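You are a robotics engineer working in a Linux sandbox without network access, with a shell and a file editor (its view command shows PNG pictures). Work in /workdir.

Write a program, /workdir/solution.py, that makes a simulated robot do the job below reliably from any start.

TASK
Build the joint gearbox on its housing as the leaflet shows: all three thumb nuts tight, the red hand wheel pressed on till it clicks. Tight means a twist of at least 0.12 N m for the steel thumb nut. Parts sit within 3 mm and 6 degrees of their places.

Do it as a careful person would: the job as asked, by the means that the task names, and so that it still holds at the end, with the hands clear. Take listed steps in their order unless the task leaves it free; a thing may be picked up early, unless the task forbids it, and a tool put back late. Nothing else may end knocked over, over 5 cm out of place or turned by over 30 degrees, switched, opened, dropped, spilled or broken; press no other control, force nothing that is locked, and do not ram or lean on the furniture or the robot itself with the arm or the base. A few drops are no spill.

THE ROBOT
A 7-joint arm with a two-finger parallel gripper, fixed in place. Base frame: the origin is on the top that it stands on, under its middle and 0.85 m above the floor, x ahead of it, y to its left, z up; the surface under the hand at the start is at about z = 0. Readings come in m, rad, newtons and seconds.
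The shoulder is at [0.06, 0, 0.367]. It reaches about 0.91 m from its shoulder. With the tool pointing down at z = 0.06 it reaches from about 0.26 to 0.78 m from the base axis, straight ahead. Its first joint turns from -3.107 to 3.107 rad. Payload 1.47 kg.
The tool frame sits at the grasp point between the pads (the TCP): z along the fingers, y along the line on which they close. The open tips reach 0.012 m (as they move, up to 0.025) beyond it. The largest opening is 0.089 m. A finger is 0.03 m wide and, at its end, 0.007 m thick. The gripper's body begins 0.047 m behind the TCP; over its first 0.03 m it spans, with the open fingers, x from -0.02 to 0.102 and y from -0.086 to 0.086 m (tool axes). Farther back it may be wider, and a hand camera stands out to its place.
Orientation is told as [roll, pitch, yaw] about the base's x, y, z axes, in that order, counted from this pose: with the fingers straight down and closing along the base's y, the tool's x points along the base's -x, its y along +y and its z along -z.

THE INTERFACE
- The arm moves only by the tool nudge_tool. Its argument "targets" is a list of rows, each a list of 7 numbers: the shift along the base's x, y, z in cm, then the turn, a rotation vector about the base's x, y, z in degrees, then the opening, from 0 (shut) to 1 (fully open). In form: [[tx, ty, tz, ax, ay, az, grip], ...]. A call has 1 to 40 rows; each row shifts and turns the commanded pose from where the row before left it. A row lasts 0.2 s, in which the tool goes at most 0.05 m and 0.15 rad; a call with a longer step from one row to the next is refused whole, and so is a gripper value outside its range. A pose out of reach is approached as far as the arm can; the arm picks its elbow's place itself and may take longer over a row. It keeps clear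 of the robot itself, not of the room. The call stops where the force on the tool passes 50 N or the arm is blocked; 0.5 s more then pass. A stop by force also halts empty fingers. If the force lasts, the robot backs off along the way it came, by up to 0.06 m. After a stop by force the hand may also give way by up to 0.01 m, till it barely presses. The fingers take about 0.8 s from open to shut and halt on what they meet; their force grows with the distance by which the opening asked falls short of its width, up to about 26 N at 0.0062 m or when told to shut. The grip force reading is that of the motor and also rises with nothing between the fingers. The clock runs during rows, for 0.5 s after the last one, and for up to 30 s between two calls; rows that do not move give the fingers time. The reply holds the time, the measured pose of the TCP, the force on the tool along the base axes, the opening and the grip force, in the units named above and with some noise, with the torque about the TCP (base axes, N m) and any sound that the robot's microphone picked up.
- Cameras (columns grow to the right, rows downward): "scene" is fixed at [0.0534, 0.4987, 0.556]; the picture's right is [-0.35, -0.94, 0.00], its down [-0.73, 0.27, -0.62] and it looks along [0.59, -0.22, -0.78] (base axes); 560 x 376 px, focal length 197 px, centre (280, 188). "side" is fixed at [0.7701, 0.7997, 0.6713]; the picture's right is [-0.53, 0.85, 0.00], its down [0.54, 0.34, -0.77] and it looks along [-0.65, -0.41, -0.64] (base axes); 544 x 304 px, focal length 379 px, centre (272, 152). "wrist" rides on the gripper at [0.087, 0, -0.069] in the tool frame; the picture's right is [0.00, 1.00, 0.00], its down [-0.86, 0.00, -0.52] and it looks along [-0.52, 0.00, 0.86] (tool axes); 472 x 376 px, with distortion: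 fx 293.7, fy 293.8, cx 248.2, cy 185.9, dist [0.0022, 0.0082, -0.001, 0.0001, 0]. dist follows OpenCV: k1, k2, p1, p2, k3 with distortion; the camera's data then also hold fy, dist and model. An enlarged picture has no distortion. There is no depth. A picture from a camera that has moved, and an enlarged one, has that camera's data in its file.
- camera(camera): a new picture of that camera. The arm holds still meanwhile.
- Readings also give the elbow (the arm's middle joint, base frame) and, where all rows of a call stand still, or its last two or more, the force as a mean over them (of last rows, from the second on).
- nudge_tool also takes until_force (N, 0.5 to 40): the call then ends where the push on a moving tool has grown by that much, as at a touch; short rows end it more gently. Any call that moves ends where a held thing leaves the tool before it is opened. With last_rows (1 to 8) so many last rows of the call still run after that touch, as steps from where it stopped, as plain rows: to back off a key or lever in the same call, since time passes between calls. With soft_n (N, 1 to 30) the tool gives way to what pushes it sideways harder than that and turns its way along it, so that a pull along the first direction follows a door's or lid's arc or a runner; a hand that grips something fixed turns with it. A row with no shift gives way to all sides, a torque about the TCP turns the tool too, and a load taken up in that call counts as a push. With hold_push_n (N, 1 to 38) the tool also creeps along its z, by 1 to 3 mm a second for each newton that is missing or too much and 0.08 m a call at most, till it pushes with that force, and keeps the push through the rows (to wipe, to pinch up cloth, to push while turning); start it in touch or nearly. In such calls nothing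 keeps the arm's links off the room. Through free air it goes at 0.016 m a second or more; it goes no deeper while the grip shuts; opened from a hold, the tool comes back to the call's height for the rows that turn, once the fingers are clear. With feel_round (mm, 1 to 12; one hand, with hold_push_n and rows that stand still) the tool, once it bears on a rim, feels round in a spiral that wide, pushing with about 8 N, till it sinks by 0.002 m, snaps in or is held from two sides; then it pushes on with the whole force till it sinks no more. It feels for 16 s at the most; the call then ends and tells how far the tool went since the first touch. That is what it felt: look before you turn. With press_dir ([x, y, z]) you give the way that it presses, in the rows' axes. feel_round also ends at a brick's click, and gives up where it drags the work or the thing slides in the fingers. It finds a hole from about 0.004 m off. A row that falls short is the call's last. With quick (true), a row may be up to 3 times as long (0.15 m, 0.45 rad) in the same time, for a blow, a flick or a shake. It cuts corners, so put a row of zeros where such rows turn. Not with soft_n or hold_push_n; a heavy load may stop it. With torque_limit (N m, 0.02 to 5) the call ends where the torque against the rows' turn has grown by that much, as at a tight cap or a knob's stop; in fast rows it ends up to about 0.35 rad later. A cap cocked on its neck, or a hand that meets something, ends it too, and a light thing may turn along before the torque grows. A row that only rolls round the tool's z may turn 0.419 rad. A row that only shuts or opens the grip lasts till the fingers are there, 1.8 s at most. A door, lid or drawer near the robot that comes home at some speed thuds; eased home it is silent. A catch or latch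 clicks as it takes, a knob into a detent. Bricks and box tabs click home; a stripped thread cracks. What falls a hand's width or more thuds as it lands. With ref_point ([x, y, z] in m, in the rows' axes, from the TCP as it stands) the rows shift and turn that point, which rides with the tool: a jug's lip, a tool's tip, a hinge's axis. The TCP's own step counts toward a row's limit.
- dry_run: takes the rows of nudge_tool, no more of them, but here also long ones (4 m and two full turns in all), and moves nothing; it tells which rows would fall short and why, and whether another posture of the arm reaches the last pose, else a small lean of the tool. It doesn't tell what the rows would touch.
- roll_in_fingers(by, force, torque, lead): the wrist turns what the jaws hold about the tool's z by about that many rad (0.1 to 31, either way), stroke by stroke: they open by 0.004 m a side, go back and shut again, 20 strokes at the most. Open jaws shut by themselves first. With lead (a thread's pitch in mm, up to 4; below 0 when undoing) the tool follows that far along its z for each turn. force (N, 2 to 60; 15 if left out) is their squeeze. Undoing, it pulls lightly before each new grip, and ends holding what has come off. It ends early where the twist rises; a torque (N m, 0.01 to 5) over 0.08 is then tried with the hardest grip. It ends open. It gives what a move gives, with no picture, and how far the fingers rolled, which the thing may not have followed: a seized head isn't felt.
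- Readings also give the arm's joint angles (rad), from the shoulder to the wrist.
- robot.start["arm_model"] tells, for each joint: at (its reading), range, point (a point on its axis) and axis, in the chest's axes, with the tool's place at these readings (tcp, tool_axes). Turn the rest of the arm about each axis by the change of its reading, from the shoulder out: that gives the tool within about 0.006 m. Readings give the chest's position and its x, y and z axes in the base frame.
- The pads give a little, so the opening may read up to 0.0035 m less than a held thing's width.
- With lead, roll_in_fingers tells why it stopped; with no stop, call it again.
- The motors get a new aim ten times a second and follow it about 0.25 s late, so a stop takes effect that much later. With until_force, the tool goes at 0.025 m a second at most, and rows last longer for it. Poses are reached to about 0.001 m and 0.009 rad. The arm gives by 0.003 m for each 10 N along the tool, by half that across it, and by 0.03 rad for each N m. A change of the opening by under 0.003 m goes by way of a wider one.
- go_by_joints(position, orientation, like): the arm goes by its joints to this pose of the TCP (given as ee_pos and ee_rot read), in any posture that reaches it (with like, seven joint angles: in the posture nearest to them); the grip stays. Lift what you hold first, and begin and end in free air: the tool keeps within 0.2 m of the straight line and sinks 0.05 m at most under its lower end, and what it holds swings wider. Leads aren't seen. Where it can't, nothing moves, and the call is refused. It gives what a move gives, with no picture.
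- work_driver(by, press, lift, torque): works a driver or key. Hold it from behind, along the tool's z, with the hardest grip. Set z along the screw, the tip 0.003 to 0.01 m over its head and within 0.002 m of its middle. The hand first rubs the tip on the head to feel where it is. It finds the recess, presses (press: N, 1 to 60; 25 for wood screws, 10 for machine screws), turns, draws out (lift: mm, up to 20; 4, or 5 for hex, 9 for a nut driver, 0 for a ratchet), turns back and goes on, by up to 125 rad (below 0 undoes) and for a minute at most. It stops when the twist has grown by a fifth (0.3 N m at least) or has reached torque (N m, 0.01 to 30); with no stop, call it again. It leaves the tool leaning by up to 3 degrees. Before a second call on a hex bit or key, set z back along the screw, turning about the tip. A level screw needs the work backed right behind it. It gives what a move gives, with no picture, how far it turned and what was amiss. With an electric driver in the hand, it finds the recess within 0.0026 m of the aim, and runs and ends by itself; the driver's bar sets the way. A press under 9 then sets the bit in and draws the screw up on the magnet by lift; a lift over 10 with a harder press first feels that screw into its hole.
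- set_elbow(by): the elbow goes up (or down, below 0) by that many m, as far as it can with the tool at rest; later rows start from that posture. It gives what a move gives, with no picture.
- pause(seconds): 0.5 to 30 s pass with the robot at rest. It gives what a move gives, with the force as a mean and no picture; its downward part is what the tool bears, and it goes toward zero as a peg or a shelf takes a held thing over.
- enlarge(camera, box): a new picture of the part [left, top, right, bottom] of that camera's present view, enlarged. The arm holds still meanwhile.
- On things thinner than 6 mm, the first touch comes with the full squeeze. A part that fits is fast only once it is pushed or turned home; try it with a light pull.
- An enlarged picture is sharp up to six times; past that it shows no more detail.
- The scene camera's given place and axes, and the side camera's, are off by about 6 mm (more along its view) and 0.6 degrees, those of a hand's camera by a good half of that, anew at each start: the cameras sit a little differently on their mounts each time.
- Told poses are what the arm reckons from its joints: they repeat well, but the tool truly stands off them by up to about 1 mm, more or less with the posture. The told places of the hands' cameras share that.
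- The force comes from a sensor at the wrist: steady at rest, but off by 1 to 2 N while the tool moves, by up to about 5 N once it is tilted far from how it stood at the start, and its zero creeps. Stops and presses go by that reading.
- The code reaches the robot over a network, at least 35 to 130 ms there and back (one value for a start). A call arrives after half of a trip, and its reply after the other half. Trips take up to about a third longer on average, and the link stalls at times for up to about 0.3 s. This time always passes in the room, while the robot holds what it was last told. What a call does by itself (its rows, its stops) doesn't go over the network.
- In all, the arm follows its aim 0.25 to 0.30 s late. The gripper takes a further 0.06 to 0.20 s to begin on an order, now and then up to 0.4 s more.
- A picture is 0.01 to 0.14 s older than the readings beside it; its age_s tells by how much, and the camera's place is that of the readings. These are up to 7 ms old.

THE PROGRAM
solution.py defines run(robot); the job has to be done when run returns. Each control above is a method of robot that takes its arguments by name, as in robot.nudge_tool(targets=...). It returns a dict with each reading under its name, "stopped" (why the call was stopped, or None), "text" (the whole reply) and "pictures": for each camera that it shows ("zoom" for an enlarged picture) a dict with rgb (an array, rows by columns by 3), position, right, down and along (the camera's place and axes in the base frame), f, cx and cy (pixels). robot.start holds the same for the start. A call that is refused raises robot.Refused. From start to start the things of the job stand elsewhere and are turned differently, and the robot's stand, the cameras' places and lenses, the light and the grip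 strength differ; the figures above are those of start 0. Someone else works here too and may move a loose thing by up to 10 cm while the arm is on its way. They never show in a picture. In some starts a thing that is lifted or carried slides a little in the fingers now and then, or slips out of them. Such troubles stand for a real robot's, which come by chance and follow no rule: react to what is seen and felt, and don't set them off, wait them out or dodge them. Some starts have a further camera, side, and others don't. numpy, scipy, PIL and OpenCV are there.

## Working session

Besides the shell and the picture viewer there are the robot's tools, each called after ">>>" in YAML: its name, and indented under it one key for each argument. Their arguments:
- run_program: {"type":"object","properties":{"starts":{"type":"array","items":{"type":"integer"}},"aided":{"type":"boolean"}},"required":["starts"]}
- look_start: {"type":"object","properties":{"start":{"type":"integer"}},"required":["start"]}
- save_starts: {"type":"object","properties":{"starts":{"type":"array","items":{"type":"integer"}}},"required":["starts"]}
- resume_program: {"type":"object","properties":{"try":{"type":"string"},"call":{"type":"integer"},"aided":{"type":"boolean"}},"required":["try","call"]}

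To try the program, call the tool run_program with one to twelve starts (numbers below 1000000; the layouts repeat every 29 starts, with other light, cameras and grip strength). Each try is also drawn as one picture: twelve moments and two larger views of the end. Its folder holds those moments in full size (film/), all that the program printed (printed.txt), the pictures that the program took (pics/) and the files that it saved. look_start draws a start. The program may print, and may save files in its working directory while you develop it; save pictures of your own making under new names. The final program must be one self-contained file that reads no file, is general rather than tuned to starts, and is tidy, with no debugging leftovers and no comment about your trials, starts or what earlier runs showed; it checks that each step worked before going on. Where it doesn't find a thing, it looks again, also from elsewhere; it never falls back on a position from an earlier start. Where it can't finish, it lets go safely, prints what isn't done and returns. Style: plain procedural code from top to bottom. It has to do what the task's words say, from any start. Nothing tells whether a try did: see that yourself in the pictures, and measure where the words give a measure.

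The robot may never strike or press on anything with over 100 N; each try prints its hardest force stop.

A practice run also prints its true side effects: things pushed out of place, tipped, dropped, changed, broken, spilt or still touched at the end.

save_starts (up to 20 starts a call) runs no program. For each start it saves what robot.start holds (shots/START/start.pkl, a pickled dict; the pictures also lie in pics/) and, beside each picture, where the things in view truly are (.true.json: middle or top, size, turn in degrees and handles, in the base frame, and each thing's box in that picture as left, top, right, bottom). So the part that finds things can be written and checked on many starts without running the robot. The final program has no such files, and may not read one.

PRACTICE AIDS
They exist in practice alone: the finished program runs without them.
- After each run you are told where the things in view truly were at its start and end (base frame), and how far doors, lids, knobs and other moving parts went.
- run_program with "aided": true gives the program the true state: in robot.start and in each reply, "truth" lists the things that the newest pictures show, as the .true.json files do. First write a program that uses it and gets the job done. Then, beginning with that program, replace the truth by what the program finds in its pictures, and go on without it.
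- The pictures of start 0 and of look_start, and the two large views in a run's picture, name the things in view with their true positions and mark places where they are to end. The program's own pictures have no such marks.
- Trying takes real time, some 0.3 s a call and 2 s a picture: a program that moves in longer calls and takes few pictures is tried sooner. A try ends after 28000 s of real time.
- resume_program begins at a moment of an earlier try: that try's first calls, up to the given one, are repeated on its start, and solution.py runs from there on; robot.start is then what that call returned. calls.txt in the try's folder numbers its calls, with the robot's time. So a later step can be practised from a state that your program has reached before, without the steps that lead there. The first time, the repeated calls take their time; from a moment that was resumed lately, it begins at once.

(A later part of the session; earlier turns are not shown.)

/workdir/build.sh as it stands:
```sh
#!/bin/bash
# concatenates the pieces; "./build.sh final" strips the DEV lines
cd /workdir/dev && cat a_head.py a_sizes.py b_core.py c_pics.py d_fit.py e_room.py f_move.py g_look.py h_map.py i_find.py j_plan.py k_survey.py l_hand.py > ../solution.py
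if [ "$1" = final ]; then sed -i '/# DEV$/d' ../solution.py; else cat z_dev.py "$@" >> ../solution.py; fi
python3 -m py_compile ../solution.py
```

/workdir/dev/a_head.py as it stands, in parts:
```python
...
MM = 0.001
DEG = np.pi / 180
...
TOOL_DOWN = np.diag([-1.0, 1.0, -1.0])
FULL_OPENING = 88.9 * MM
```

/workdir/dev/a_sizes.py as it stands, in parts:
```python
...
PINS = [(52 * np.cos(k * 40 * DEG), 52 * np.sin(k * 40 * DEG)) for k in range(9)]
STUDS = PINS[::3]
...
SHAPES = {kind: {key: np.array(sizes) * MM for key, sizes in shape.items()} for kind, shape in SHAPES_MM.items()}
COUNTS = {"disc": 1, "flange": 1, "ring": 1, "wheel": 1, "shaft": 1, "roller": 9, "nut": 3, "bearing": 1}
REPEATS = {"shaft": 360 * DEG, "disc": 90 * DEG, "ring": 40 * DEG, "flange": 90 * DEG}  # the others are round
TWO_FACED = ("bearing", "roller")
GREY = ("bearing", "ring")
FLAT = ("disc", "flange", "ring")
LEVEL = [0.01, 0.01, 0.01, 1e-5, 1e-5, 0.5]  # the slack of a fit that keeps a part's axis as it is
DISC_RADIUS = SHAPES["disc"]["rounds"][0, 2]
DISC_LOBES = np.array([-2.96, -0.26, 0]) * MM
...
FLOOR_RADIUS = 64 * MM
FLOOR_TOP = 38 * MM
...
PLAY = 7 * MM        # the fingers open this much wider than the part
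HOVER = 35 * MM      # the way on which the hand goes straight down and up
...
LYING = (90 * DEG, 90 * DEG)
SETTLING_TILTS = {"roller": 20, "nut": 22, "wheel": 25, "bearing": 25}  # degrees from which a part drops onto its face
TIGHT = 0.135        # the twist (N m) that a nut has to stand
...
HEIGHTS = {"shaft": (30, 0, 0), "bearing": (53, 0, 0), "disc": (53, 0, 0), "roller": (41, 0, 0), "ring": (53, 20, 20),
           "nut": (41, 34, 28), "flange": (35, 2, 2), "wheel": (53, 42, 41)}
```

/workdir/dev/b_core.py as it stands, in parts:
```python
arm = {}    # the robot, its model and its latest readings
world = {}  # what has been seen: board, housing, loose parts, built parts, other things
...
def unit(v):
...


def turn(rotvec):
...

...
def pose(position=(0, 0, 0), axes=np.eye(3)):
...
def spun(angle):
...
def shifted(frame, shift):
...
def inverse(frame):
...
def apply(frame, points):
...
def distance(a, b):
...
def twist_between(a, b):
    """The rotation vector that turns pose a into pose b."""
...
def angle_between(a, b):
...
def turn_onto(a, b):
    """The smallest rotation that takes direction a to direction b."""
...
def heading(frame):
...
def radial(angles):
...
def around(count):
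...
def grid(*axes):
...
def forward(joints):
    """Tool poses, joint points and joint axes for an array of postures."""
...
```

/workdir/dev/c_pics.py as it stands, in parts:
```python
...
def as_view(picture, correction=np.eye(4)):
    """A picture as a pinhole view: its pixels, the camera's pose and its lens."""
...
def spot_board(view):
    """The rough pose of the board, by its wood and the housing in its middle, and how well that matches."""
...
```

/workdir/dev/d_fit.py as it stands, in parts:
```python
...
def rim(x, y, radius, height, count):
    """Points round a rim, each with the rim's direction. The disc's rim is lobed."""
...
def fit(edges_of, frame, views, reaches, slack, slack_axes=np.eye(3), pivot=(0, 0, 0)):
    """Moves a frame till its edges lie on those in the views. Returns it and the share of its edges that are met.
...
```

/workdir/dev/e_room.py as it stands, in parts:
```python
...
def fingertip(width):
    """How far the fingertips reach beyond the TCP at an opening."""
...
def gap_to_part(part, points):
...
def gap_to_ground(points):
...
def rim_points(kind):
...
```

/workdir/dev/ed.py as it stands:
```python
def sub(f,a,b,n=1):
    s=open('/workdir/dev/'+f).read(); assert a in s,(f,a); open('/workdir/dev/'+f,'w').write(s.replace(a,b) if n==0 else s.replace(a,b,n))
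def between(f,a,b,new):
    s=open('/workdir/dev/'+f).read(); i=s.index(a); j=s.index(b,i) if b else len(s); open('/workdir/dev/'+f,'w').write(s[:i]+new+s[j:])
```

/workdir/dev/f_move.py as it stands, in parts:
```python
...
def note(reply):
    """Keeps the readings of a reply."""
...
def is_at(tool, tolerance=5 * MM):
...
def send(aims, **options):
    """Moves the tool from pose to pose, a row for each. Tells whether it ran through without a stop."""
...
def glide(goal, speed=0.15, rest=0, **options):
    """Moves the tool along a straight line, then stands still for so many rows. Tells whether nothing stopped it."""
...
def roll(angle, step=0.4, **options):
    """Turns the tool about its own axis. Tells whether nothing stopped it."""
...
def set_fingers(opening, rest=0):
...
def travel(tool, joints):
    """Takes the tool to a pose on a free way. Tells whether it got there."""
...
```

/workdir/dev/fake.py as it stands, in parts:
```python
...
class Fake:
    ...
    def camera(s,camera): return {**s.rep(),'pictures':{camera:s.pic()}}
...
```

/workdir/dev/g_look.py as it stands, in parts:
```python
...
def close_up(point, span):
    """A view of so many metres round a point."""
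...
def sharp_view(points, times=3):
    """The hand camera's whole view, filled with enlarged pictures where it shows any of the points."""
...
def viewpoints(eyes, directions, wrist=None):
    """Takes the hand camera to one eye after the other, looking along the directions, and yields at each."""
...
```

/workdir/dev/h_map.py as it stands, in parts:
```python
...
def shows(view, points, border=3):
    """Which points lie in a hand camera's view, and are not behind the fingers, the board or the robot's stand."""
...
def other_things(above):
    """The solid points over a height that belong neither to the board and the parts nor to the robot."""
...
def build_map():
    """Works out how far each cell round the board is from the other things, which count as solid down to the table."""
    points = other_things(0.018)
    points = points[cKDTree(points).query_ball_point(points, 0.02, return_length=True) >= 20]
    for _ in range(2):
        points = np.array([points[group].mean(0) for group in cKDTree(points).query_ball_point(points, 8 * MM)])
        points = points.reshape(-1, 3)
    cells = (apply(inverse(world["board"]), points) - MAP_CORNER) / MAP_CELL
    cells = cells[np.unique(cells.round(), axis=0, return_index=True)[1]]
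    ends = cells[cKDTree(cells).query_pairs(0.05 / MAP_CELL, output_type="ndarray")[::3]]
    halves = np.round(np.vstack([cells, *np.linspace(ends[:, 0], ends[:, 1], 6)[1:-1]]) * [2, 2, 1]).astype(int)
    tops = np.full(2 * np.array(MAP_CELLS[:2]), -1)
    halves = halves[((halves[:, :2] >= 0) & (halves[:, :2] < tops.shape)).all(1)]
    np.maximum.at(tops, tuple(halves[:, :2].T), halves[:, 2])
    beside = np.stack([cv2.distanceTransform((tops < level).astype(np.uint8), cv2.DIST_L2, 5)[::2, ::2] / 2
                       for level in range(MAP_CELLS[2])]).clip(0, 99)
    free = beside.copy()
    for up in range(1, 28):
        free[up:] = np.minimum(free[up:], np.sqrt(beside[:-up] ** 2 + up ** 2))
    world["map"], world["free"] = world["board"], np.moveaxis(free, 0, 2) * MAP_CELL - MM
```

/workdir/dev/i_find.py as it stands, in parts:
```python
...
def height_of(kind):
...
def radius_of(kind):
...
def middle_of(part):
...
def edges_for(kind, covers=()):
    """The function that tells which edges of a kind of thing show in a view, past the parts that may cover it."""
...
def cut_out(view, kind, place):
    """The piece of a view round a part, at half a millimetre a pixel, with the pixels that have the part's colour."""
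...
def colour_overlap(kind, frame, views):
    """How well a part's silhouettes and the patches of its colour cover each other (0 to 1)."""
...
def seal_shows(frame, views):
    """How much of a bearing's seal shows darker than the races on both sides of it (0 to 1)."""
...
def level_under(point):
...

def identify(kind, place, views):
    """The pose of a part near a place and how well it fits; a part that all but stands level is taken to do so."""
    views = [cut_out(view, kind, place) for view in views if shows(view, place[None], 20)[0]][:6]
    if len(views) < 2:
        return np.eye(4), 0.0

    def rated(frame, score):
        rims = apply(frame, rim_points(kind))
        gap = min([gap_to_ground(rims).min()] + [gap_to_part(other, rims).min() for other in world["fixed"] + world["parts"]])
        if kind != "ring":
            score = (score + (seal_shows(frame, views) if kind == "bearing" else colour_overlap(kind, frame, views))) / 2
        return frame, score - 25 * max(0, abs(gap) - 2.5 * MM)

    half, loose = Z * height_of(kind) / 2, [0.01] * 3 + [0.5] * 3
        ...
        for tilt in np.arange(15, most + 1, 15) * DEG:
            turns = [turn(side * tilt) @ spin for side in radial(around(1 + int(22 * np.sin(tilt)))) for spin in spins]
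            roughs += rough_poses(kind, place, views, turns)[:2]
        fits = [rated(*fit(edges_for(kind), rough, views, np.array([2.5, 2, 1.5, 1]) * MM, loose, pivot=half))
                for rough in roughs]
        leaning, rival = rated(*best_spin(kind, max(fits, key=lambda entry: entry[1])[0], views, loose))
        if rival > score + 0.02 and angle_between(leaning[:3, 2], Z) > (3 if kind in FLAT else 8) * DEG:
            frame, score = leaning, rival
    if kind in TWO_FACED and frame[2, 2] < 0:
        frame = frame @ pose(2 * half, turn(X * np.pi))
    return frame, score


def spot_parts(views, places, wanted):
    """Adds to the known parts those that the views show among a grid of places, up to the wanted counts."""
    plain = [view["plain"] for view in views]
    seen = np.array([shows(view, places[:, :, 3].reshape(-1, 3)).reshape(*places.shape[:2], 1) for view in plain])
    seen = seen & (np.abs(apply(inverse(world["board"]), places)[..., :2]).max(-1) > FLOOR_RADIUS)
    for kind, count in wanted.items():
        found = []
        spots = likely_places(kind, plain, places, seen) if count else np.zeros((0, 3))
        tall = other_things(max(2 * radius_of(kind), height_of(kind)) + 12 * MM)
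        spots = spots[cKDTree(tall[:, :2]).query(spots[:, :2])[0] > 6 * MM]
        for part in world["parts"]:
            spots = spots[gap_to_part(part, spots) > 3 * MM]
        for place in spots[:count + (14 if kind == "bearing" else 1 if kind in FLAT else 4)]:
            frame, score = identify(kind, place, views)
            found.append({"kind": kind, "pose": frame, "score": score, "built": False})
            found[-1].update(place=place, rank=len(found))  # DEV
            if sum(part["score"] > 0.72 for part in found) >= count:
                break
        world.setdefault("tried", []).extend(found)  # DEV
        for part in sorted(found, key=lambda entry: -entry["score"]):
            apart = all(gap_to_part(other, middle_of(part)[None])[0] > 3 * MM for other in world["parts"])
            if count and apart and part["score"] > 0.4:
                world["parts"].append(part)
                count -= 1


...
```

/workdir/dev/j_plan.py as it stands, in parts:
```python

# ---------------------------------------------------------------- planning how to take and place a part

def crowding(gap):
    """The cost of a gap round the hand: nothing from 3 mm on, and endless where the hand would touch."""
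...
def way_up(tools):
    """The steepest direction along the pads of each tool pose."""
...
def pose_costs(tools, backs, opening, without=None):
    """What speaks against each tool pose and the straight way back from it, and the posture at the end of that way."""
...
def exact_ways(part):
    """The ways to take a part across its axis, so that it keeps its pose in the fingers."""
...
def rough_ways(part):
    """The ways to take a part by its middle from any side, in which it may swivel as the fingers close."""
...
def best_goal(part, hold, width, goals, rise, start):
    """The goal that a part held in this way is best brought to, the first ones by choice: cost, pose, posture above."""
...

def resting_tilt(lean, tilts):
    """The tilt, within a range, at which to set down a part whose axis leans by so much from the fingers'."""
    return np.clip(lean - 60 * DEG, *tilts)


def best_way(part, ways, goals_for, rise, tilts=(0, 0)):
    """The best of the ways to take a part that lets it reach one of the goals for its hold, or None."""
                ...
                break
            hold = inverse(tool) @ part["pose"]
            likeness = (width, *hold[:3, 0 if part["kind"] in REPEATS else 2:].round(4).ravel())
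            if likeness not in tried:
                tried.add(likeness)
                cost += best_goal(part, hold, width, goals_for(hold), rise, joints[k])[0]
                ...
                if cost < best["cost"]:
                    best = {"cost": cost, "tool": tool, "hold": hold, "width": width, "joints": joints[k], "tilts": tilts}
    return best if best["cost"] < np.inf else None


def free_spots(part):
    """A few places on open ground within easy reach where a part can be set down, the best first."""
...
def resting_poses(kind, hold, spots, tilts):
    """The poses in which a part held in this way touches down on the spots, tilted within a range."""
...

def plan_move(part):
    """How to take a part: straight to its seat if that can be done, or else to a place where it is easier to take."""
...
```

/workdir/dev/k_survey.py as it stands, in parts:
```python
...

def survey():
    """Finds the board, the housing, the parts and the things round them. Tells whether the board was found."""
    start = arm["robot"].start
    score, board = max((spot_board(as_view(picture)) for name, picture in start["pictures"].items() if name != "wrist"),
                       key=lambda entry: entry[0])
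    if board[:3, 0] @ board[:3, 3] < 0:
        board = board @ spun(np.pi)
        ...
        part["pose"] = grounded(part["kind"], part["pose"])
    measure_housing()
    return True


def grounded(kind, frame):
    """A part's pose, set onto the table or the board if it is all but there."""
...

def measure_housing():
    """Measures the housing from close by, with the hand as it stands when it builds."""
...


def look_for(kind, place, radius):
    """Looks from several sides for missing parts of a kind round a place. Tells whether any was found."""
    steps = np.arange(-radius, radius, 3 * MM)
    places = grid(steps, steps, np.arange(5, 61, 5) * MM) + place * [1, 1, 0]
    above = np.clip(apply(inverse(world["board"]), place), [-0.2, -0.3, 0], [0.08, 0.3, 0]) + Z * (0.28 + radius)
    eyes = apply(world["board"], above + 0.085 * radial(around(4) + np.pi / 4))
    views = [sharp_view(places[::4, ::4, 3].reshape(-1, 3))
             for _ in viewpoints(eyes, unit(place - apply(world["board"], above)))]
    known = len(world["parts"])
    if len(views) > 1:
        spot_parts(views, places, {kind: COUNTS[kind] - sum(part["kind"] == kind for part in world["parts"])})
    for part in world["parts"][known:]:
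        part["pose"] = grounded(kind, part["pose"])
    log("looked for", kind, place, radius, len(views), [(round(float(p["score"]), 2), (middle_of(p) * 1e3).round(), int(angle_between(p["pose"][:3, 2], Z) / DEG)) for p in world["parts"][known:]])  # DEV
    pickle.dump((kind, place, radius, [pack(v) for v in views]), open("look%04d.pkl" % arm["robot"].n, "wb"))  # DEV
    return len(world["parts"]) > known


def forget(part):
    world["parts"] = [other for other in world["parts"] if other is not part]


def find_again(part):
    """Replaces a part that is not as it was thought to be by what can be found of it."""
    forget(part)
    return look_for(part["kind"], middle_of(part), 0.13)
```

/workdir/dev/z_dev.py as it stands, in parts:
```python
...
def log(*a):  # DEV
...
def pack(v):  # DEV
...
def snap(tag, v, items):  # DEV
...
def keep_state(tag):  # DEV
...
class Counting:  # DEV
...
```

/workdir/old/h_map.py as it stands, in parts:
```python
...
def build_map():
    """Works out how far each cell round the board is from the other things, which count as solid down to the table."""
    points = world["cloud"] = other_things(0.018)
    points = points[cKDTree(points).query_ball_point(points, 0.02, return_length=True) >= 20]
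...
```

```bash
cd /workdir && cat > /tmp/e3.py <<'EOF'
exec(open('/workdir/dev/ed.py').read())
sub('h_map.py','    points = other_things(0.018)','    points = world["cloud"] = other_things(0.018)')
between('j_plan.py','def plan_move(part):',None,'''def plan_seating(part):
    """The way to take a part straight to its seat, or None."""
    goals = release_poses(part)
    return best_way(part, exact_ways(part), lambda hold: goals, rise_of(part["kind"]))


def plan_staging(part):
    """The way to take a part to open ground, upright if that can be done and else on its side, or None."""
    kind, ways, spots = part["kind"], exact_ways(part), free_spots(part)
    for tilts in [upright_tilts(kind)] + [LYING] * (kind not in FLAT):
        if tilts == LYING and kind != "shaft":
            ways = np.concatenate([ways, rough_ways(part)])
        way = best_way(part, ways, lambda hold: resting_poses(kind, hold, spots, tilts), HOVER, tilts)
        if way:
            return {**way, "tilts": tilts}
    return None


def plan_next(kind):
    """The part to take next for a step, and the way to take it: one of its kind, or else one that is in their way."""
    parts = sorted(loose(kind), key=lambda part: distance(part["pose"], world["housing"]) - 0.1 * part["pose"][2, 2])
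    for part in parts:
        way = plan_seating(part) or plan_staging(part)
        if way:
            return part, way
    for part in parts:
        apart = [gap_to_part(other, middle_of(part)[None])[0] for other in loose()]
        for gap, other in sorted(zip(apart, loose()), key=lambda entry: entry[0]):
            way = gap < 0.05 and other["kind"] != kind and plan_staging(other)
            if way:
                return other, way
    return None, None
''')
sub('j_plan.py',', "joints": joints[k], "tilts": tilts}',', "joints": joints[k]}')
sub('j_plan.py','def resting_tilt(','''def upright_tilts(kind):
    return 0, SETTLING_TILTS.get(kind, 0) * DEG


def resting_tilt(''')
sub('j_plan.py','''

# ---------------------------------------------------------------- planning how''','''

# ---------------------------------------------------------------- where the parts go

def built(*kinds):
    return [part for part in world["parts"] if part["built"] and part["kind"] in (kinds or COUNTS)]


def loose(*kinds):
    return [part for part in world["parts"] if not part["built"] and part["kind"] in (kinds or COUNTS)]


def free_seats(kind):
    """Where parts of a kind have yet to go, as the parts under them stand; the seat nearest to the robot first."""
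    housing, under = world["housing"], {part["kind"]: part["pose"] for part in built()}
    if kind in ("roller", "nut"):
        seats = [housing @ pose([x * MM, y * MM, 0]) for x, y in (PINS if kind == "roller" else STUDS)]
    elif kind == "bearing":
        seats = [under["shaft"] @ pose(X * CAM)]
    elif kind == "disc":
        seats = [pose(under["bearing"][:3, 3], housing[:3, :3])]
    elif kind == "flange":  # a little towards the disc, so that its legs clear the rims of the holes
        seats = [pose((0.85 * under["shaft"] + 0.15 * under["disc"])[:3, 3], under["disc"][:3, :3])]
    else:
        seats = [under["shaft"] if kind == "wheel" else housing]
    seats = [pose([*seat[:2, 3], housing[2, 3] + HEIGHTS[kind][2] * MM]) @ spun(heading(seat)) for seat in seats]
    seats = [seat for seat in seats if all(distance(seat, part["pose"]) > 0.01 for part in built(kind))]
    return sorted(seats, key=lambda seat: np.linalg.norm(seat[:3, 3] - arm["shoulder"]))


def seat_for(part):
    """The free seat that is nearest to a part, turned as much like it as its shape allows."""
    seat = min(free_seats(part["kind"]), key=lambda seat: distance(seat, part["pose"]))
    step = REPEATS.get(part["kind"], 1e-6)
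    return seat @ spun(step * np.round(heading(inverse(seat) @ part["pose"]) / step))


def on_seat(part, height=None):
    """Whether a part is on its pin or shaft, at most so far over its seat; or else as far as it may be let go."""
    off = inverse(seat_for(part)) @ part["pose"]
    height = max(release_heights(part["kind"])) + 2.5 * MM if height is None else height
    return (-2.5 * MM < off[2, 3] < height and np.hypot(*off[:2, 3]) < 2.5 * MM
            and angle_between(off[:3, 2], Z) < np.clip(height / radius_of(part["kind"]), 1.5 * DEG, 12 * DEG))


def release_heights(kind):
    """The heights over its seat at which a part may be let go. A roller also slides down its pin by itself."""
    return [(HEIGHTS[kind][1] - HEIGHTS[kind][2]) * MM] + [19 * MM] * (kind == "roller")


def release_poses(part):
    kind = part["kind"]
    if on_seat(part):
        return np.array([shifted(seat_for(part), Z * release_heights(kind)[0])])
    return np.array([shifted(seat, Z * height) @ spun(spin) for height in release_heights(kind)
                     for seat in free_seats(kind) for spin in np.arange(0, 359 * DEG, REPEATS.get(kind, 15 * DEG))])


def rise_of(kind):
    """How far over the place where it is let go a part is clear of what it goes onto."""
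    return (HEIGHTS[kind][0] - HEIGHTS[kind][1] + 11) * MM


# ---------------------------------------------------------------- planning how''')
sub('a_sizes.py','DISC_RADIUS = ','CAM = 3 * MM  # how far the shaft\'s cam is off its axis\nDISC_RADIUS = ')
s=open('/workdir/dev/a_sizes.py').read()
s+='''# How far a part keeps outwards of its seat at some heights over it: the bearing clear of the shaft, a roller of the disc.
SWERVES = {"bearing": ((15, 21), (0, -2)), "roller": ((2, 7, 13, 17), (0, 0.6, 0.6, 0))}
'''
open('/workdir/dev/a_sizes.py','w').write(s)

# finding
sub('i_find.py','''    seen = seen & (np.abs(apply(inverse(world["board"]), places)[..., :2]).max(-1) > FLOOR_RADIUS)
''','''    beside = np.abs(apply(inverse(world["board"]), places)[..., :2]).max(-1) > FLOOR_RADIUS
    seen = seen & (beside | bool(world["parts"]) & (places[..., 2] > FLOOR_TOP - 5 * MM))
''')
sub('i_find.py','''            found.append({"kind": kind, "pose": frame, "score": score, "built": False})''','''            score -= 0.12 * sum(distance(frame, doubt) < 0.01 for doubt in world["doubts"])
            found.append({"kind": kind, "pose": frame, "score": score, "built": False})''')
sub('i_find.py','''def identify(kind, place, views):''','''def flipped(kind, frame):
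    """A part's pose with the faces of its widest round swapped."""
    return frame @ pose(Z * SHAPES[kind]["rounds"][-1, 3:].sum(), turn(X * np.pi))


def right_way_round(frame, views):
    """The wheel's pose or the flipped one, by the face on which its bore shows."""
    def evidence(frame):
        count = sum(len(edges_for("wheel")(frame, view)) for view in views)
        return (fit(edges_for("wheel"), frame, views, [0.7 * MM], [1e-6] * 6)[1] - 0.3) * count

    other = flipped("wheel", frame)
    if "robot" in arm: log("  bore %.1f" % (evidence(frame) - evidence(other)))  # DEV
    return other if evidence(other) > evidence(frame) + 3 else frame


def identify(kind, place, views):''')
sub('i_find.py','''    def rated(frame, score):
        rims = apply(frame, rim_points(kind))
        gap = min([gap_to_ground(rims).min()] + [gap_to_part(other, rims).min() for other in world["fixed"] + world["parts"]])
        if kind != "ring":
            score = (score + (seal_shows(frame, views) if kind == "bearing" else colour_overlap(kind, frame, views))) / 2
        return frame, score - 25 * max(0, abs(gap) - 2.5 * MM)
''','''    def afloat(frame):
        rims = apply(frame, rim_points(kind))
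        return abs(min(gap_to_ground(rims).min(),
                       *(gap_to_part(other, rims).min() for other in world["fixed"] + world["parts"])))

    def rated(frame, score):
        if kind != "ring":
            score += seal_shows(frame, views) if kind == "bearing" else colour_overlap(kind, frame, views)
            score /= 2
        return frame, score - 25 * max(0, afloat(frame) - 2.5 * MM)
''')
sub('i_find.py','''    if kind in TWO_FACED and frame[2, 2] < 0:
        frame = frame @ pose(2 * half, turn(X * np.pi))
    return frame, score''','''    if kind == "nut" and score > 0.5: world.setdefault("afloat", []).append((round(frame[2, 2], 2), round(afloat(frame) * 1e3, 1), round(afloat(flipped(kind, frame)) * 1e3, 1)))  # DEV
    if kind in TWO_FACED and frame[2, 2] < 0:
        frame = flipped(kind, frame)
    if kind == "nut" and abs(frame[2, 2]) > 0.98 and afloat(flipped(kind, frame)) < afloat(frame) - MM * frame[2, 2]:
        frame = flipped(kind, frame)
    return right_way_round(frame, views) if kind == "wheel" else frame, score''')

# survey
between('k_survey.py','def survey():','    if board[:3, 0] @','''def survey():
    """Finds the board, the housing, the parts and the things round them. Tells whether the board was found."""
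    robot = arm["robot"]
    board = max((spot_board(as_view(robot.camera(camera=name)["pictures"][name]))
                 for name in robot.start["pictures"] if name != "wrist"), key=lambda entry: entry[0])[1]
''')
sub('k_survey.py','''    measure_housing()
''','')
between('k_survey.py','def measure_housing','def look_for','')
between('k_survey.py','def look_for',None,'''def look_for(kind, place, radius):
    """Looks from several sides for missing parts of a kind round a place. Tells whether any was found."""
    place = place * [1, 1, 0]
    steps = np.arange(-radius, radius, 3 * MM)
    places = grid(steps, steps, np.arange(5, 86, 5) * MM) + place
    above = np.clip(apply(inverse(world["board"]), place), [-0.2, -0.3, 0], [0.08, 0.3, 0]) + Z * (0.27 + radius)
    eyes = apply(world["board"], above + 0.085 * radial(around(4) + np.pi / 4))
    set_fingers(FULL_OPENING)
    views = [sharp_view(places[::4, ::4, 3].reshape(-1, 3))
             for _ in viewpoints(eyes, unit(place - apply(world["board"], above)))]
    known = len(world["parts"])
    if len(views) > 1:
        spot_parts(views, places, {kind: COUNTS[kind] - len(built(kind) + loose(kind))})
    for part in world["parts"][known:]:
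        part["pose"] = grounded(kind, part["pose"])
    if len(other_things(0.018)) < len(world["cloud"]):
        build_map()
    log("LOOKED for", kind, place, radius, len(views), [(round(float(p["score"]), 2), (middle_of(p) * 1e3).round(), int(angle_between(p["pose"][:3, 2], Z) / DEG)) for p in world["parts"][known:]])  # DEV
    pickle.dump((kind, place, radius, [pack(v) for v in views]), open("look%04d.pkl" % arm["robot"].n, "wb"))  # DEV
    return len(world["parts"]) > known


def search(kind):
    """Looks over the whole board and round it for missing parts of a kind. Tells whether any was found."""
    places = [(0, 0.25), (0, 0), (0, -0.25), (-0.25, 0.2), (0.25, 0.15), (0.25, -0.2), (0.05, -0.5), (-0.3, -0.1)]
    return any(look_for(kind, apply(world["board"], [x, y, 0]), 0.17) for x, y in places)


def find_again(part, radius=0.13):
    """Replaces a part that is not as it was thought to be by what can be found of it."""
    world["parts"] = [other for other in world["parts"] if other is not part]
    look_for(part["kind"], middle_of(part), radius)
''')
EOF
python3 /tmp/e3.py
cat > dev/l_hand.py <<'EOF'


# ---------------------------------------------------------------- close looks

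def span_of(kind):
    return 1.15 * np.hypot(2 * radius_of(kind), height_of(kind)) + 0.012


def edges_among(thing):
    """The function that tells which edges of a thing show past the things round it."""
    return edges_for(thing["kind"], [other for other in world["fixed"][:1] + world["parts"]
                                     if other is not thing and distance(other["pose"], thing["pose"]) < 0.13])


def best_fit(part, starts, view, slack, slack_axes=np.eye(3)):
    """Fits a part to a view from several poses, the first by choice. Returns the best fit and its score."""
    fits = [fit(edges_among(part), start, [view], np.array([2.5, 1.5, 1, 0.6, 0.5]) * MM, slack, slack_axes,
                Z * height_of(part["kind"]) / 2) for start in starts]
    return max(fits, key=lambda entry: entry[1] + 0.03 * (entry is fits[0]))


def look_closely(part):
    """Corrects the pose of a loose part from where the hand hovers. Tells whether the part is there."""
    kind, frame = part["kind"], part["pose"]
    view = close_up(middle_of(part), span_of(kind))
    tilt = 1e-5 if abs(frame[2, 2]) > 0.9999 else 2 * DEG
    starts = [frame] + [shifted(frame, shift) for shift in 3 * MM * radial(around(6))]
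    found, score = best_fit(part, starts, view, [5 * MM, 5 * MM, 1e-6, tilt, tilt, 10 * DEG])
    colour = 1 if kind in GREY else colour_overlap(kind, found, [cut_out(view, kind, middle_of(part))])
    log(" close", kind, "%.2f %.2f" % (score, colour), (found - frame)[:3, 3] * 1e3, twist_between(frame, found) / DEG)  # DEV
    snap("close_" + kind, view, [(edges_among(part), found)])  # DEV
    if score < 0.5 or colour < 0.4 and score < 0.75:
        return False
    part["pose"] = right_way_round(found, [view]) if kind == "wheel" else found
    return True


def measure_hold():
    """Looks how the part sits between the fingers, where it may have slid. Tells whether it could be made out."""
    if not holding():
        return False
    part = arm["held"]
    view = close_up(middle_of(part), span_of(part["kind"]) + 8 * MM)
    up, across = way_up(arm["tool"]), arm["tool"][:3, 1]
    pinch = apply(arm["tool"], Z * (fingertip(arm["width"]) - 5 * MM))
    starts = [pose(pinch - up * slide * MM, turn(across * swivel * DEG)) @ shifted(part["pose"], -pinch)
              for swivel in (0, -12, 12) for slide in (0, -4, 4, 8, 12)]
    found, score = best_fit(part, starts, view, [0.3 * MM, 0.3 * MM, 1.5 * MM, 1 * DEG, 4 * DEG, 2 * DEG],
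                            np.column_stack([np.cross(across, up), across, up]))
    log(" hold", part["kind"], "%.2f" % score, (middle_of({**part, "pose": found}) - middle_of(part)) @ np.column_stack([np.cross(across, up), across, up]) * 1e3, twist_between(part["pose"], found) @ np.column_stack([np.cross(across, up), across, up]) / DEG, "w %.1f" % (arm["width"] * 1e3))  # DEV
    snap("hold_" + part["kind"], view, [(edges_among(part), found)])  # DEV
    if score > 0.5:
        part["pose"], arm["hold"] = found, inverse(arm["tool"]) @ found
    return score > 0.5


def refit(part, view):
    """Corrects where a part stands on the housing, within its play."""
    found, score = best_fit(part, [part["pose"]], view, [MM, MM, 1e-6, 1e-6, 1e-6, 5 * DEG])
    if score > 0.5:
        part["pose"] = found


def sight_housing():
    """Measures the housing and what is on it from here, since the arm errs a little differently in each posture."""
    known = world["housing"]
    view = close_up(apply(known, Z * 0.02), 0.15)
    edges = []
    for thing in world["fixed"][:1] + built("roller", "ring"):
        own, local = edges_among(thing)(thing["pose"], view), inverse(known) @ thing["pose"]
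        edges.append(np.hstack([apply(local, own[:, :3]), own[:, 3:] @ local[:3, :3].T]))
    found, score = fit(lambda *_: np.vstack(edges), known, [view], np.array([3, 2, 1.2, 0.8, 0.5, 0.5]) * MM,
                       [2 * MM, 2 * MM, 0.5 * MM, 1e-6, 1e-6, 0.5 * DEG])
    if score > 0.5:
        for thing in world["fixed"][:1] + built():
            thing["pose"] = found @ inverse(known) @ thing["pose"]
        world["housing"] = found
        for part in built("shaft", "bearing", "disc"):
            refit(part, view)
    log("  sight %.2f" % score, (found - known)[:3, 3] * 1e3, "z %.1f yaw %.2f" % (found[2, 3] * 1e3, heading(found) / DEG), *["%s %s %.1f" % (p["kind"][0], (inverse(found) @ p["pose"])[:2, 3] * 1e3, misfit(p)) for p in built("shaft", "bearing", "disc")])  # DEV
    snap("sight", view, [(lambda *_: np.vstack(edges), found)] + [(edges_among(p), p["pose"]) for p in built("shaft", "bearing", "disc")])  # DEV
    return view


def inspect(part):
    """Looks, from other sides too if need be, how a part sits over its seat. Tells whether it is there."""
    for wrist in (None, -1.5, 1.5):
        if wrist is None or stand_over(seat_for(part)[:3, 3] * [1, 1, 0] + Z * 0.15, wrist):
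            sight_housing()
            seat = seat_for(part)
            view = close_up(apply(seat, Z * (height_of(part["kind"]) / 2 + 6 * MM)), span_of(part["kind"]) + 0.012)
            found, score = best_fit(part, [shifted(seat, Z * height * MM) for height in range(0, 22, 3)], view,
                                    [0.3 * MM, 0.3 * MM, 3 * MM, 1 * DEG, 1 * DEG, 10 * DEG])
            log(" seat", part["kind"], "%.2f" % score, (found - seat)[:3, 3] * 1e3, twist_between(seat, found) / DEG, "misfit %.1f" % misfit({**part, "pose": found}))  # DEV
            snap("seat_" + part["kind"], view, [(edges_among(part), found)])  # DEV
            if score > 0.58:
                part["pose"] = found
                return True
    return False


def misfit(part):
    """How far the shaft is turned from its place, or the disc is in the rollers' way; one is as much as may be."""
    local = inverse(world["housing"]) @ part["pose"]
    if part["kind"] == "disc":
        lobes = apply(local, rim(0, 0, DISC_RADIUS, 0.01, 720)[:, :3])[:, :2] / MM
        return (7.6 - cKDTree(lobes).query(PINS)[0].min()) / 0.65
    return abs(heading(local)) / (6 * DEG) if part["kind"] == "shaft" else 0.0


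# ---------------------------------------------------------------- handling a part

def stand_over(place, wrist):
    """Takes the hand, pointing down, to a place, with its wrist near an angle. Tells whether it got there."""
    tools = np.array([pose(place, turn(Z * angle) @ TOOL_DOWN) for angle in around(36)])
    costs, joints = pose_costs(tools, 0 * Z, arm["width"])
    best = (costs + 3 * np.abs(joints[:, 6] - wrist)).argmin()
    return costs[best] < np.inf and travel(tools[best], joints[best]) and glide(tools[best])


def holding():
    """Whether a part is between the fingers; its pose is brought up to date."""
    if arm["held"]:
        arm["held"]["pose"] = arm["tool"] @ arm["hold"]
        if arm["width"] < 5 * MM:
            arm["held"] = None
    return bool(arm["held"])


def let_go(rise=HOVER):
    """Opens the fingers a little and draws them up."""
    holding()
    arm["held"] = None
    set_fingers(max(arm["opening"], min(arm["width"] + PLAY, FULL_OPENING)))
    glide(shifted(arm["aim"], max(rise, HOVER) * way_up(arm["aim"])), speed=0.08, rest=1)


def take(part, way):
    """Goes to a part and closes the fingers on it. Tells whether the hand has it."""
    planned, back = part["pose"], HOVER * way_up(way["tool"])
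    world["failed ways"].append(way["tool"])
    set_fingers(way["width"] + PLAY)
    if not (travel(shifted(way["tool"], back), way["joints"]) and glide(shifted(way["tool"], back))):
        return False
    if not look_closely(part):
        world["doubts"].append(planned)
        glide(shifted(arm["aim"], back))
        find_again(part)
        return False
    tool = part["pose"] @ inverse(way["hold"])
    if np.abs(apply(tool - way["tool"], Z * 0.02)).max() > 2.5 * MM or planned[:3, 2] @ part["pose"][:3, 2] < 0.996:
        world["failed ways"].pop()
        return False
    glide(shifted(tool, 0.8 * back))
    glide(tool, speed=0.02, until_force=8)
    down = is_at(tool, 3 * MM)
    if down:
        set_fingers(0, rest=1)
    log(" grip %.1f of %.1f" % (arm["width"] * 1e3, way["width"] * 1e3), arm["force"], (arm["tool"] - tool)[:3, 3] * 1e3)  # DEV
    least = 8 * MM if way.get("tilts") == LYING else way["width"] - 4.5 * MM
    if not (down and least < arm["width"] < way["width"] + 2.5 * MM):
        set_fingers(way["width"] + PLAY)
        glide(shifted(tool, 2 * back), speed=0.08)
        find_again(part)
        return False
    arm["held"], arm["hold"] = part, inverse(arm["tool"]) @ part["pose"]
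    arm["hold"][1, 3] = way["hold"][1, 3]
    return True


def lift():
    """Draws the held part up, off the pins and the shaft if it is over the housing."""
    local = inverse(world["housing"]) @ arm["tool"] @ arm["hold"]
    rise = 0.064 - local[2, 3] if np.hypot(*local[:2, 3]) < FLOOR_RADIUS else HOVER
    glide(shifted(arm["aim"], Z * max(rise, 0)), speed=0.06)


def carry(goals, rise):
    """Brings the held part over the best of the goals, and returns that goal, or None."""
    for _ in range(3):
        if holding():
            cost, goal, joints = best_goal(arm["held"], arm["hold"], arm["width"], goals, rise, arm["joints"])
            if cost == np.inf:
                log("  no goal")  # DEV
                break
            above = shifted(goal @ inverse(arm["hold"]), Z * rise)
            if travel(above, joints) and glide(above) and holding():
                return goal
            goals = goals[np.abs(goals - goal).max((1, 2)) > 1e-9]
    return None


def set_down(part, tilts):
    """Sets the held part down on open ground, or else right under the hand."""
    kind = part["kind"]
    goal = carry(resting_poses(kind, arm["hold"], free_spots(part), tilts), HOVER)
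    if goal is not None:
        if glide(shifted(arm["aim"], -Z * (HOVER - 0.01)), until_force=4):
            glide(shifted(arm["aim"], -Z * 0.016), speed=0.008, until_force=3)
    elif holding():
        glide(shifted(arm["aim"], -Z * arm["aim"][2, 3]), speed=0.02, until_force=4)
    let_go()
    if goal is None or tilts == LYING:
        find_again(part, 0.13 if goal is None else 0.07)
    else:
        place = part["pose"][:3, 3]
        part["pose"] = pose([*place[:2], level_under(place)], turn_onto(goal[:3, 2], Z) @ goal[:3, :3])


def lower(part, seat, height):
    """Lowers the held part to a height over its seat, or till it meets something. Returns how high it is then."""
    outward = unit((seat - world["housing"])[:3, 3] * [1, 1, 0])
    seated = seat @ inverse(arm["hold"])

    def tool_at(level):
        return shifted(seated, Z * level + outward * MM * np.interp(level / MM, *SWERVES.get(part["kind"], ([0], [0]))))

    level = (part["pose"] - seat)[2, 3]
    glide(tool_at(level))
    levels = np.linspace(level, height - 0.5 * MM, int(abs(level - height) / (2.2 * MM)) + 2)
    if not send([tool_at(level) for level in levels[1:]], until_force=8) and holding():
        arm["aim"] = tool_at((arm["tool"] - seated)[2, 3])
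    log("  over %.1f" % ((arm["tool"] - seated)[2, 3] * 1e3), (arm["tool"] - seated)[:2, 3] * 1e3, arm["force"])  # DEV
    return (arm["tool"] - seated)[2, 3]


def put_on(part, height):
    """Brings the held part down to a height over its seat, feeling for the way where it catches. Tells if it did."""
    enough = max(release_heights(part["kind"])) + 2 * MM
    for feeling in (0, 2, 3):
        if not measure_hold():
            return False
        sight_housing()
        seat = seat_for(part)
        level = lower(part, seat, height)
        if level > enough and feeling and holding():
            glide(arm["aim"], hold_push_n=6, feel_round=feeling, press_dir=[0, 0, -1])
            glide(shifted(arm["aim"], Z * 1.5 * MM))
            level = (arm["tool"] @ arm["hold"] - seat)[2, 3]
            log("  felt %.1f" % (level * 1e3))  # DEV
        if level < enough:
            return holding()
        glide(shifted(arm["aim"], Z * 6 * MM), speed=0.04, rest=1)
    return False


def true_up(part):
    """Shifts and turns the held shaft or disc on its seat till it is seen to stand as the leaflet shows."""
    for attempt in range(6):
        part["pose"] = pose([*part["pose"][:2, 3], world["housing"][2, 3]]) @ spun(heading(part["pose"]))
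        view = sight_housing()
        part["pose"][2, 3] = world["housing"][2, 3]
        refit(part, view)
        home = pose(apply(world["housing"], X * CAM * (part["kind"] == "disc")), seat_for(part)[:3, :3])
        log("  true up %.2f" % misfit(part), (part["pose"] - home)[:2, 3] * 1e3, twist_between(home, part["pose"])[2:] / DEG, arm["force"])  # DEV
        if misfit(part) < 0.4 + 0.05 * attempt:
            break
        glide(home @ inverse(part["pose"]) @ arm["aim"], rest=1)


def screw_down(nut):
    """Turns a nut down its stud, stroke by stroke. Tells whether it came tight."""
    width = 2 * radius_of("nut")
    set_fingers(width + 8 * MM)
    reach = fingertip(width) + 4.5 * MM
    if not stand_over(nut["pose"][:3, 3] + Z * (reach + 0.02), -2.75):
        return False
    sight_housing()
    seat, tight = seat_for(nut), False
    height = (nut["pose"] - seat)[2, 3]
    for stroke in range(int(height / (0.85 * MM)) + 4):
        tool = pose(seat[:3, 3] + Z * (reach + max(height - stroke * 0.9 * MM, 0)),
                    turn_onto(arm["aim"][:3, 2], -Z) @ arm["aim"][:3, :3])
        if stroke == 0 and not (glide(shifted(tool, Z * 0.014)) and glide(tool, until_force=8)):
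            break
        arm["opening"] = 0
        pressed = shifted(tool, -Z * 1.1 * MM)
        free = send([arm["aim"], *(pressed @ spun(0.4 * row) for row in range(15))], torque_limit=0.14)
        twists = [arm["twist"]]
        while (not free or twists[0] > 0.08) and len(twists) < 7 and not tight:
            roll(0.06)
            twists.append(arm["twist"])
            tight = len(twists) > 3 and np.mean(twists[-3:]) > TIGHT
        log("  stroke", stroke, "z %.1f j %.2f w %.1f" % ((arm["tool"] - seat)[2, 3] * 1e3 - reach * 1e3, arm["joints"][6], arm["width"] * 1e3), np.array(twists), arm["force"])  # DEV
        if tight:
            break
        arm["opening"] = width + 8 * MM
        raised = shifted(arm["aim"], Z * (tool[2, 3] - arm["aim"][2, 3] - 0.9 * MM * (height > (stroke + 1) * 0.9 * MM)))
        send([arm["aim"], *(raised @ spun(angle) for angle in np.linspace(0, -2.85 - min(arm["joints"][6], 2.8), 15))])
    set_fingers(width + 8 * MM)
    glide(shifted(arm["aim"], Z * HOVER), speed=0.08, rest=1)
    return tight


def clicked():
    return any("snap" in sound or "click" in sound for sound in arm["sounds"])


def press_home(wheel):
    """Presses the wheel on with the shut fingers, harder each time. Tells whether it has clicked."""
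    set_fingers(0)
    top = apply(wheel["pose"], Z * height_of("wheel")) + Z * fingertip(0)
    if not clicked() and stand_over(top + Z * 8 * MM, arm["joints"][6]):
        above = arm["aim"]
        for force in (22, 30, 40):
            if not clicked():
                glide(shifted(above, -Z * 0.026), speed=0.006, until_force=force)
                glide(above, speed=0.05)
        glide(shifted(above, Z * 0.02))
    set_fingers(0.05, rest=1)
    return clicked()


# ---------------------------------------------------------------- the job

def accept(part):
    """Checks a part that was put on, makes it fast if it has to be, and counts it as built if it sits as it should."""
    fasten = {"nut": screw_down, "wheel": press_home}.get(part["kind"])
    seen, fast = inspect(part), not fasten
    if seen and fasten and on_seat(part):
        fast = fasten(part)
        seen = inspect(part)
    if not seen:
        find_again(part)
    elif fast and on_seat(part, 1.8 * MM) and misfit(part) < 1:
        seat = seat_for(part)
        level = pose([*middle_of(part)[:2], seat[2, 3]]) @ spun(heading(part["pose"]))
        part.update(built=True, pose=seat if COUNTS[part["kind"]] > 1 else level)


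def move(part, way):
    """Takes a part in a planned way to its seat, or to open ground."""
    kind = part["kind"]
    log(kind.upper(), apply(inverse(world["board"]), middle_of(part)) * 1e3, "tilt %.0f" % (angle_between(part["pose"][:3, 2], Z) / DEG), "STAGE %.0f" % (way["tilts"][1] / DEG) if "tilts" in way else "", "lean %.0f slant %.0f cost %.1f" % (angle_between(way["hold"][:3, 2], -Z) / DEG, angle_between(way["tool"][:3, 2], -Z) / DEG, way["cost"]))  # DEV
    if not take(part, way):
        return
    arm["sounds"] = []
    goal = None if "tilts" in way else release_poses(part)[0]
    if "tilts" in way or not on_seat(part):
        lift()
        if holding() and "tilts" not in way:
            goal = carry(release_poses(part), rise_of(kind))
    if goal is not None and put_on(part, (goal - seat_for(part))[2, 3]):
        if kind in ("shaft", "disc"):
            true_up(part)
        let_go(rise_of(kind))
        accept(part)
    elif holding():
        if goal is not None:
            lift()
        set_down(part, way.get("tilts", upright_tilts(kind)))
    else:
        log("  SLIPPED", middle_of(part) * 1e3)  # DEV
        let_go()
        find_again(part)


def work_on(kind):
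    """Makes one attempt at bringing a part of a kind to its place, or nearer to it."""
    keep_state(kind)  # DEV
    waiting = next((part for part in loose(kind) if on_seat(part)), None)
    if waiting and kind not in ("shaft", "disc"):
        if stand_over(waiting["pose"][:3, 3] * [1, 1, 0] + Z * 0.14, arm["joints"][6]):
            accept(waiting)
        if kind in ("nut", "wheel") or not any(part is waiting for part in loose(kind)):
            return
    if not loose(kind) and not search(kind):
        return
    part, way = plan_next(kind)
    if part is None:
        log("NO PLAN", kind, [middle_of(p) for p in loose(kind)])  # DEV
        world["doubts"].append(loose(kind)[0]["pose"])
        find_again(loose(kind)[0], 0.08)
        return
    move(part, way)
    if kind == "roller" and any(on_seat(roller) for roller in loose(kind)):  # it hangs on the disc's rim
        built("disc")[0]["built"] = False


def steps_left():
    return [kind for kind in HEIGHTS for _ in range(COUNTS[kind] - len(built(kind)))]


def run(robot):
    robot = Counting(robot)  # DEV
    arm.update(robot=robot, model=robot.start["arm_model"], chest=np.array(robot.start["chest position"]), sounds=[],
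               lens=as_view(robot.start["pictures"]["wrist"]), correction=np.eye(4), opening=FULL_OPENING, held=None)
    world.update({"parts": [], "failed ways": [], "doubts": []})
    note(robot.start)
    arm["mount"] = inverse(arm["tool"]) @ arm["lens"]["camera"]
    arm["shoulder"] = forward(arm["joints"])[1][0, 0]
    if survey() or survey():
        fewest, failures = len(steps_left()), 0
        while steps_left() and failures < 10:
            work_on(steps_left()[0])
            failures = 0 if len(steps_left()) < fewest else failures + 1
            fewest = min(fewest, len(steps_left()))
    glide(shifted(arm["aim"], Z * 0.06))
    keep_state("end")  # DEV
    print("Not done: " + ", ".join(steps_left()) if steps_left() else "The gearbox is built.")
EOF
./build.sh
```

```text
(no output)
```

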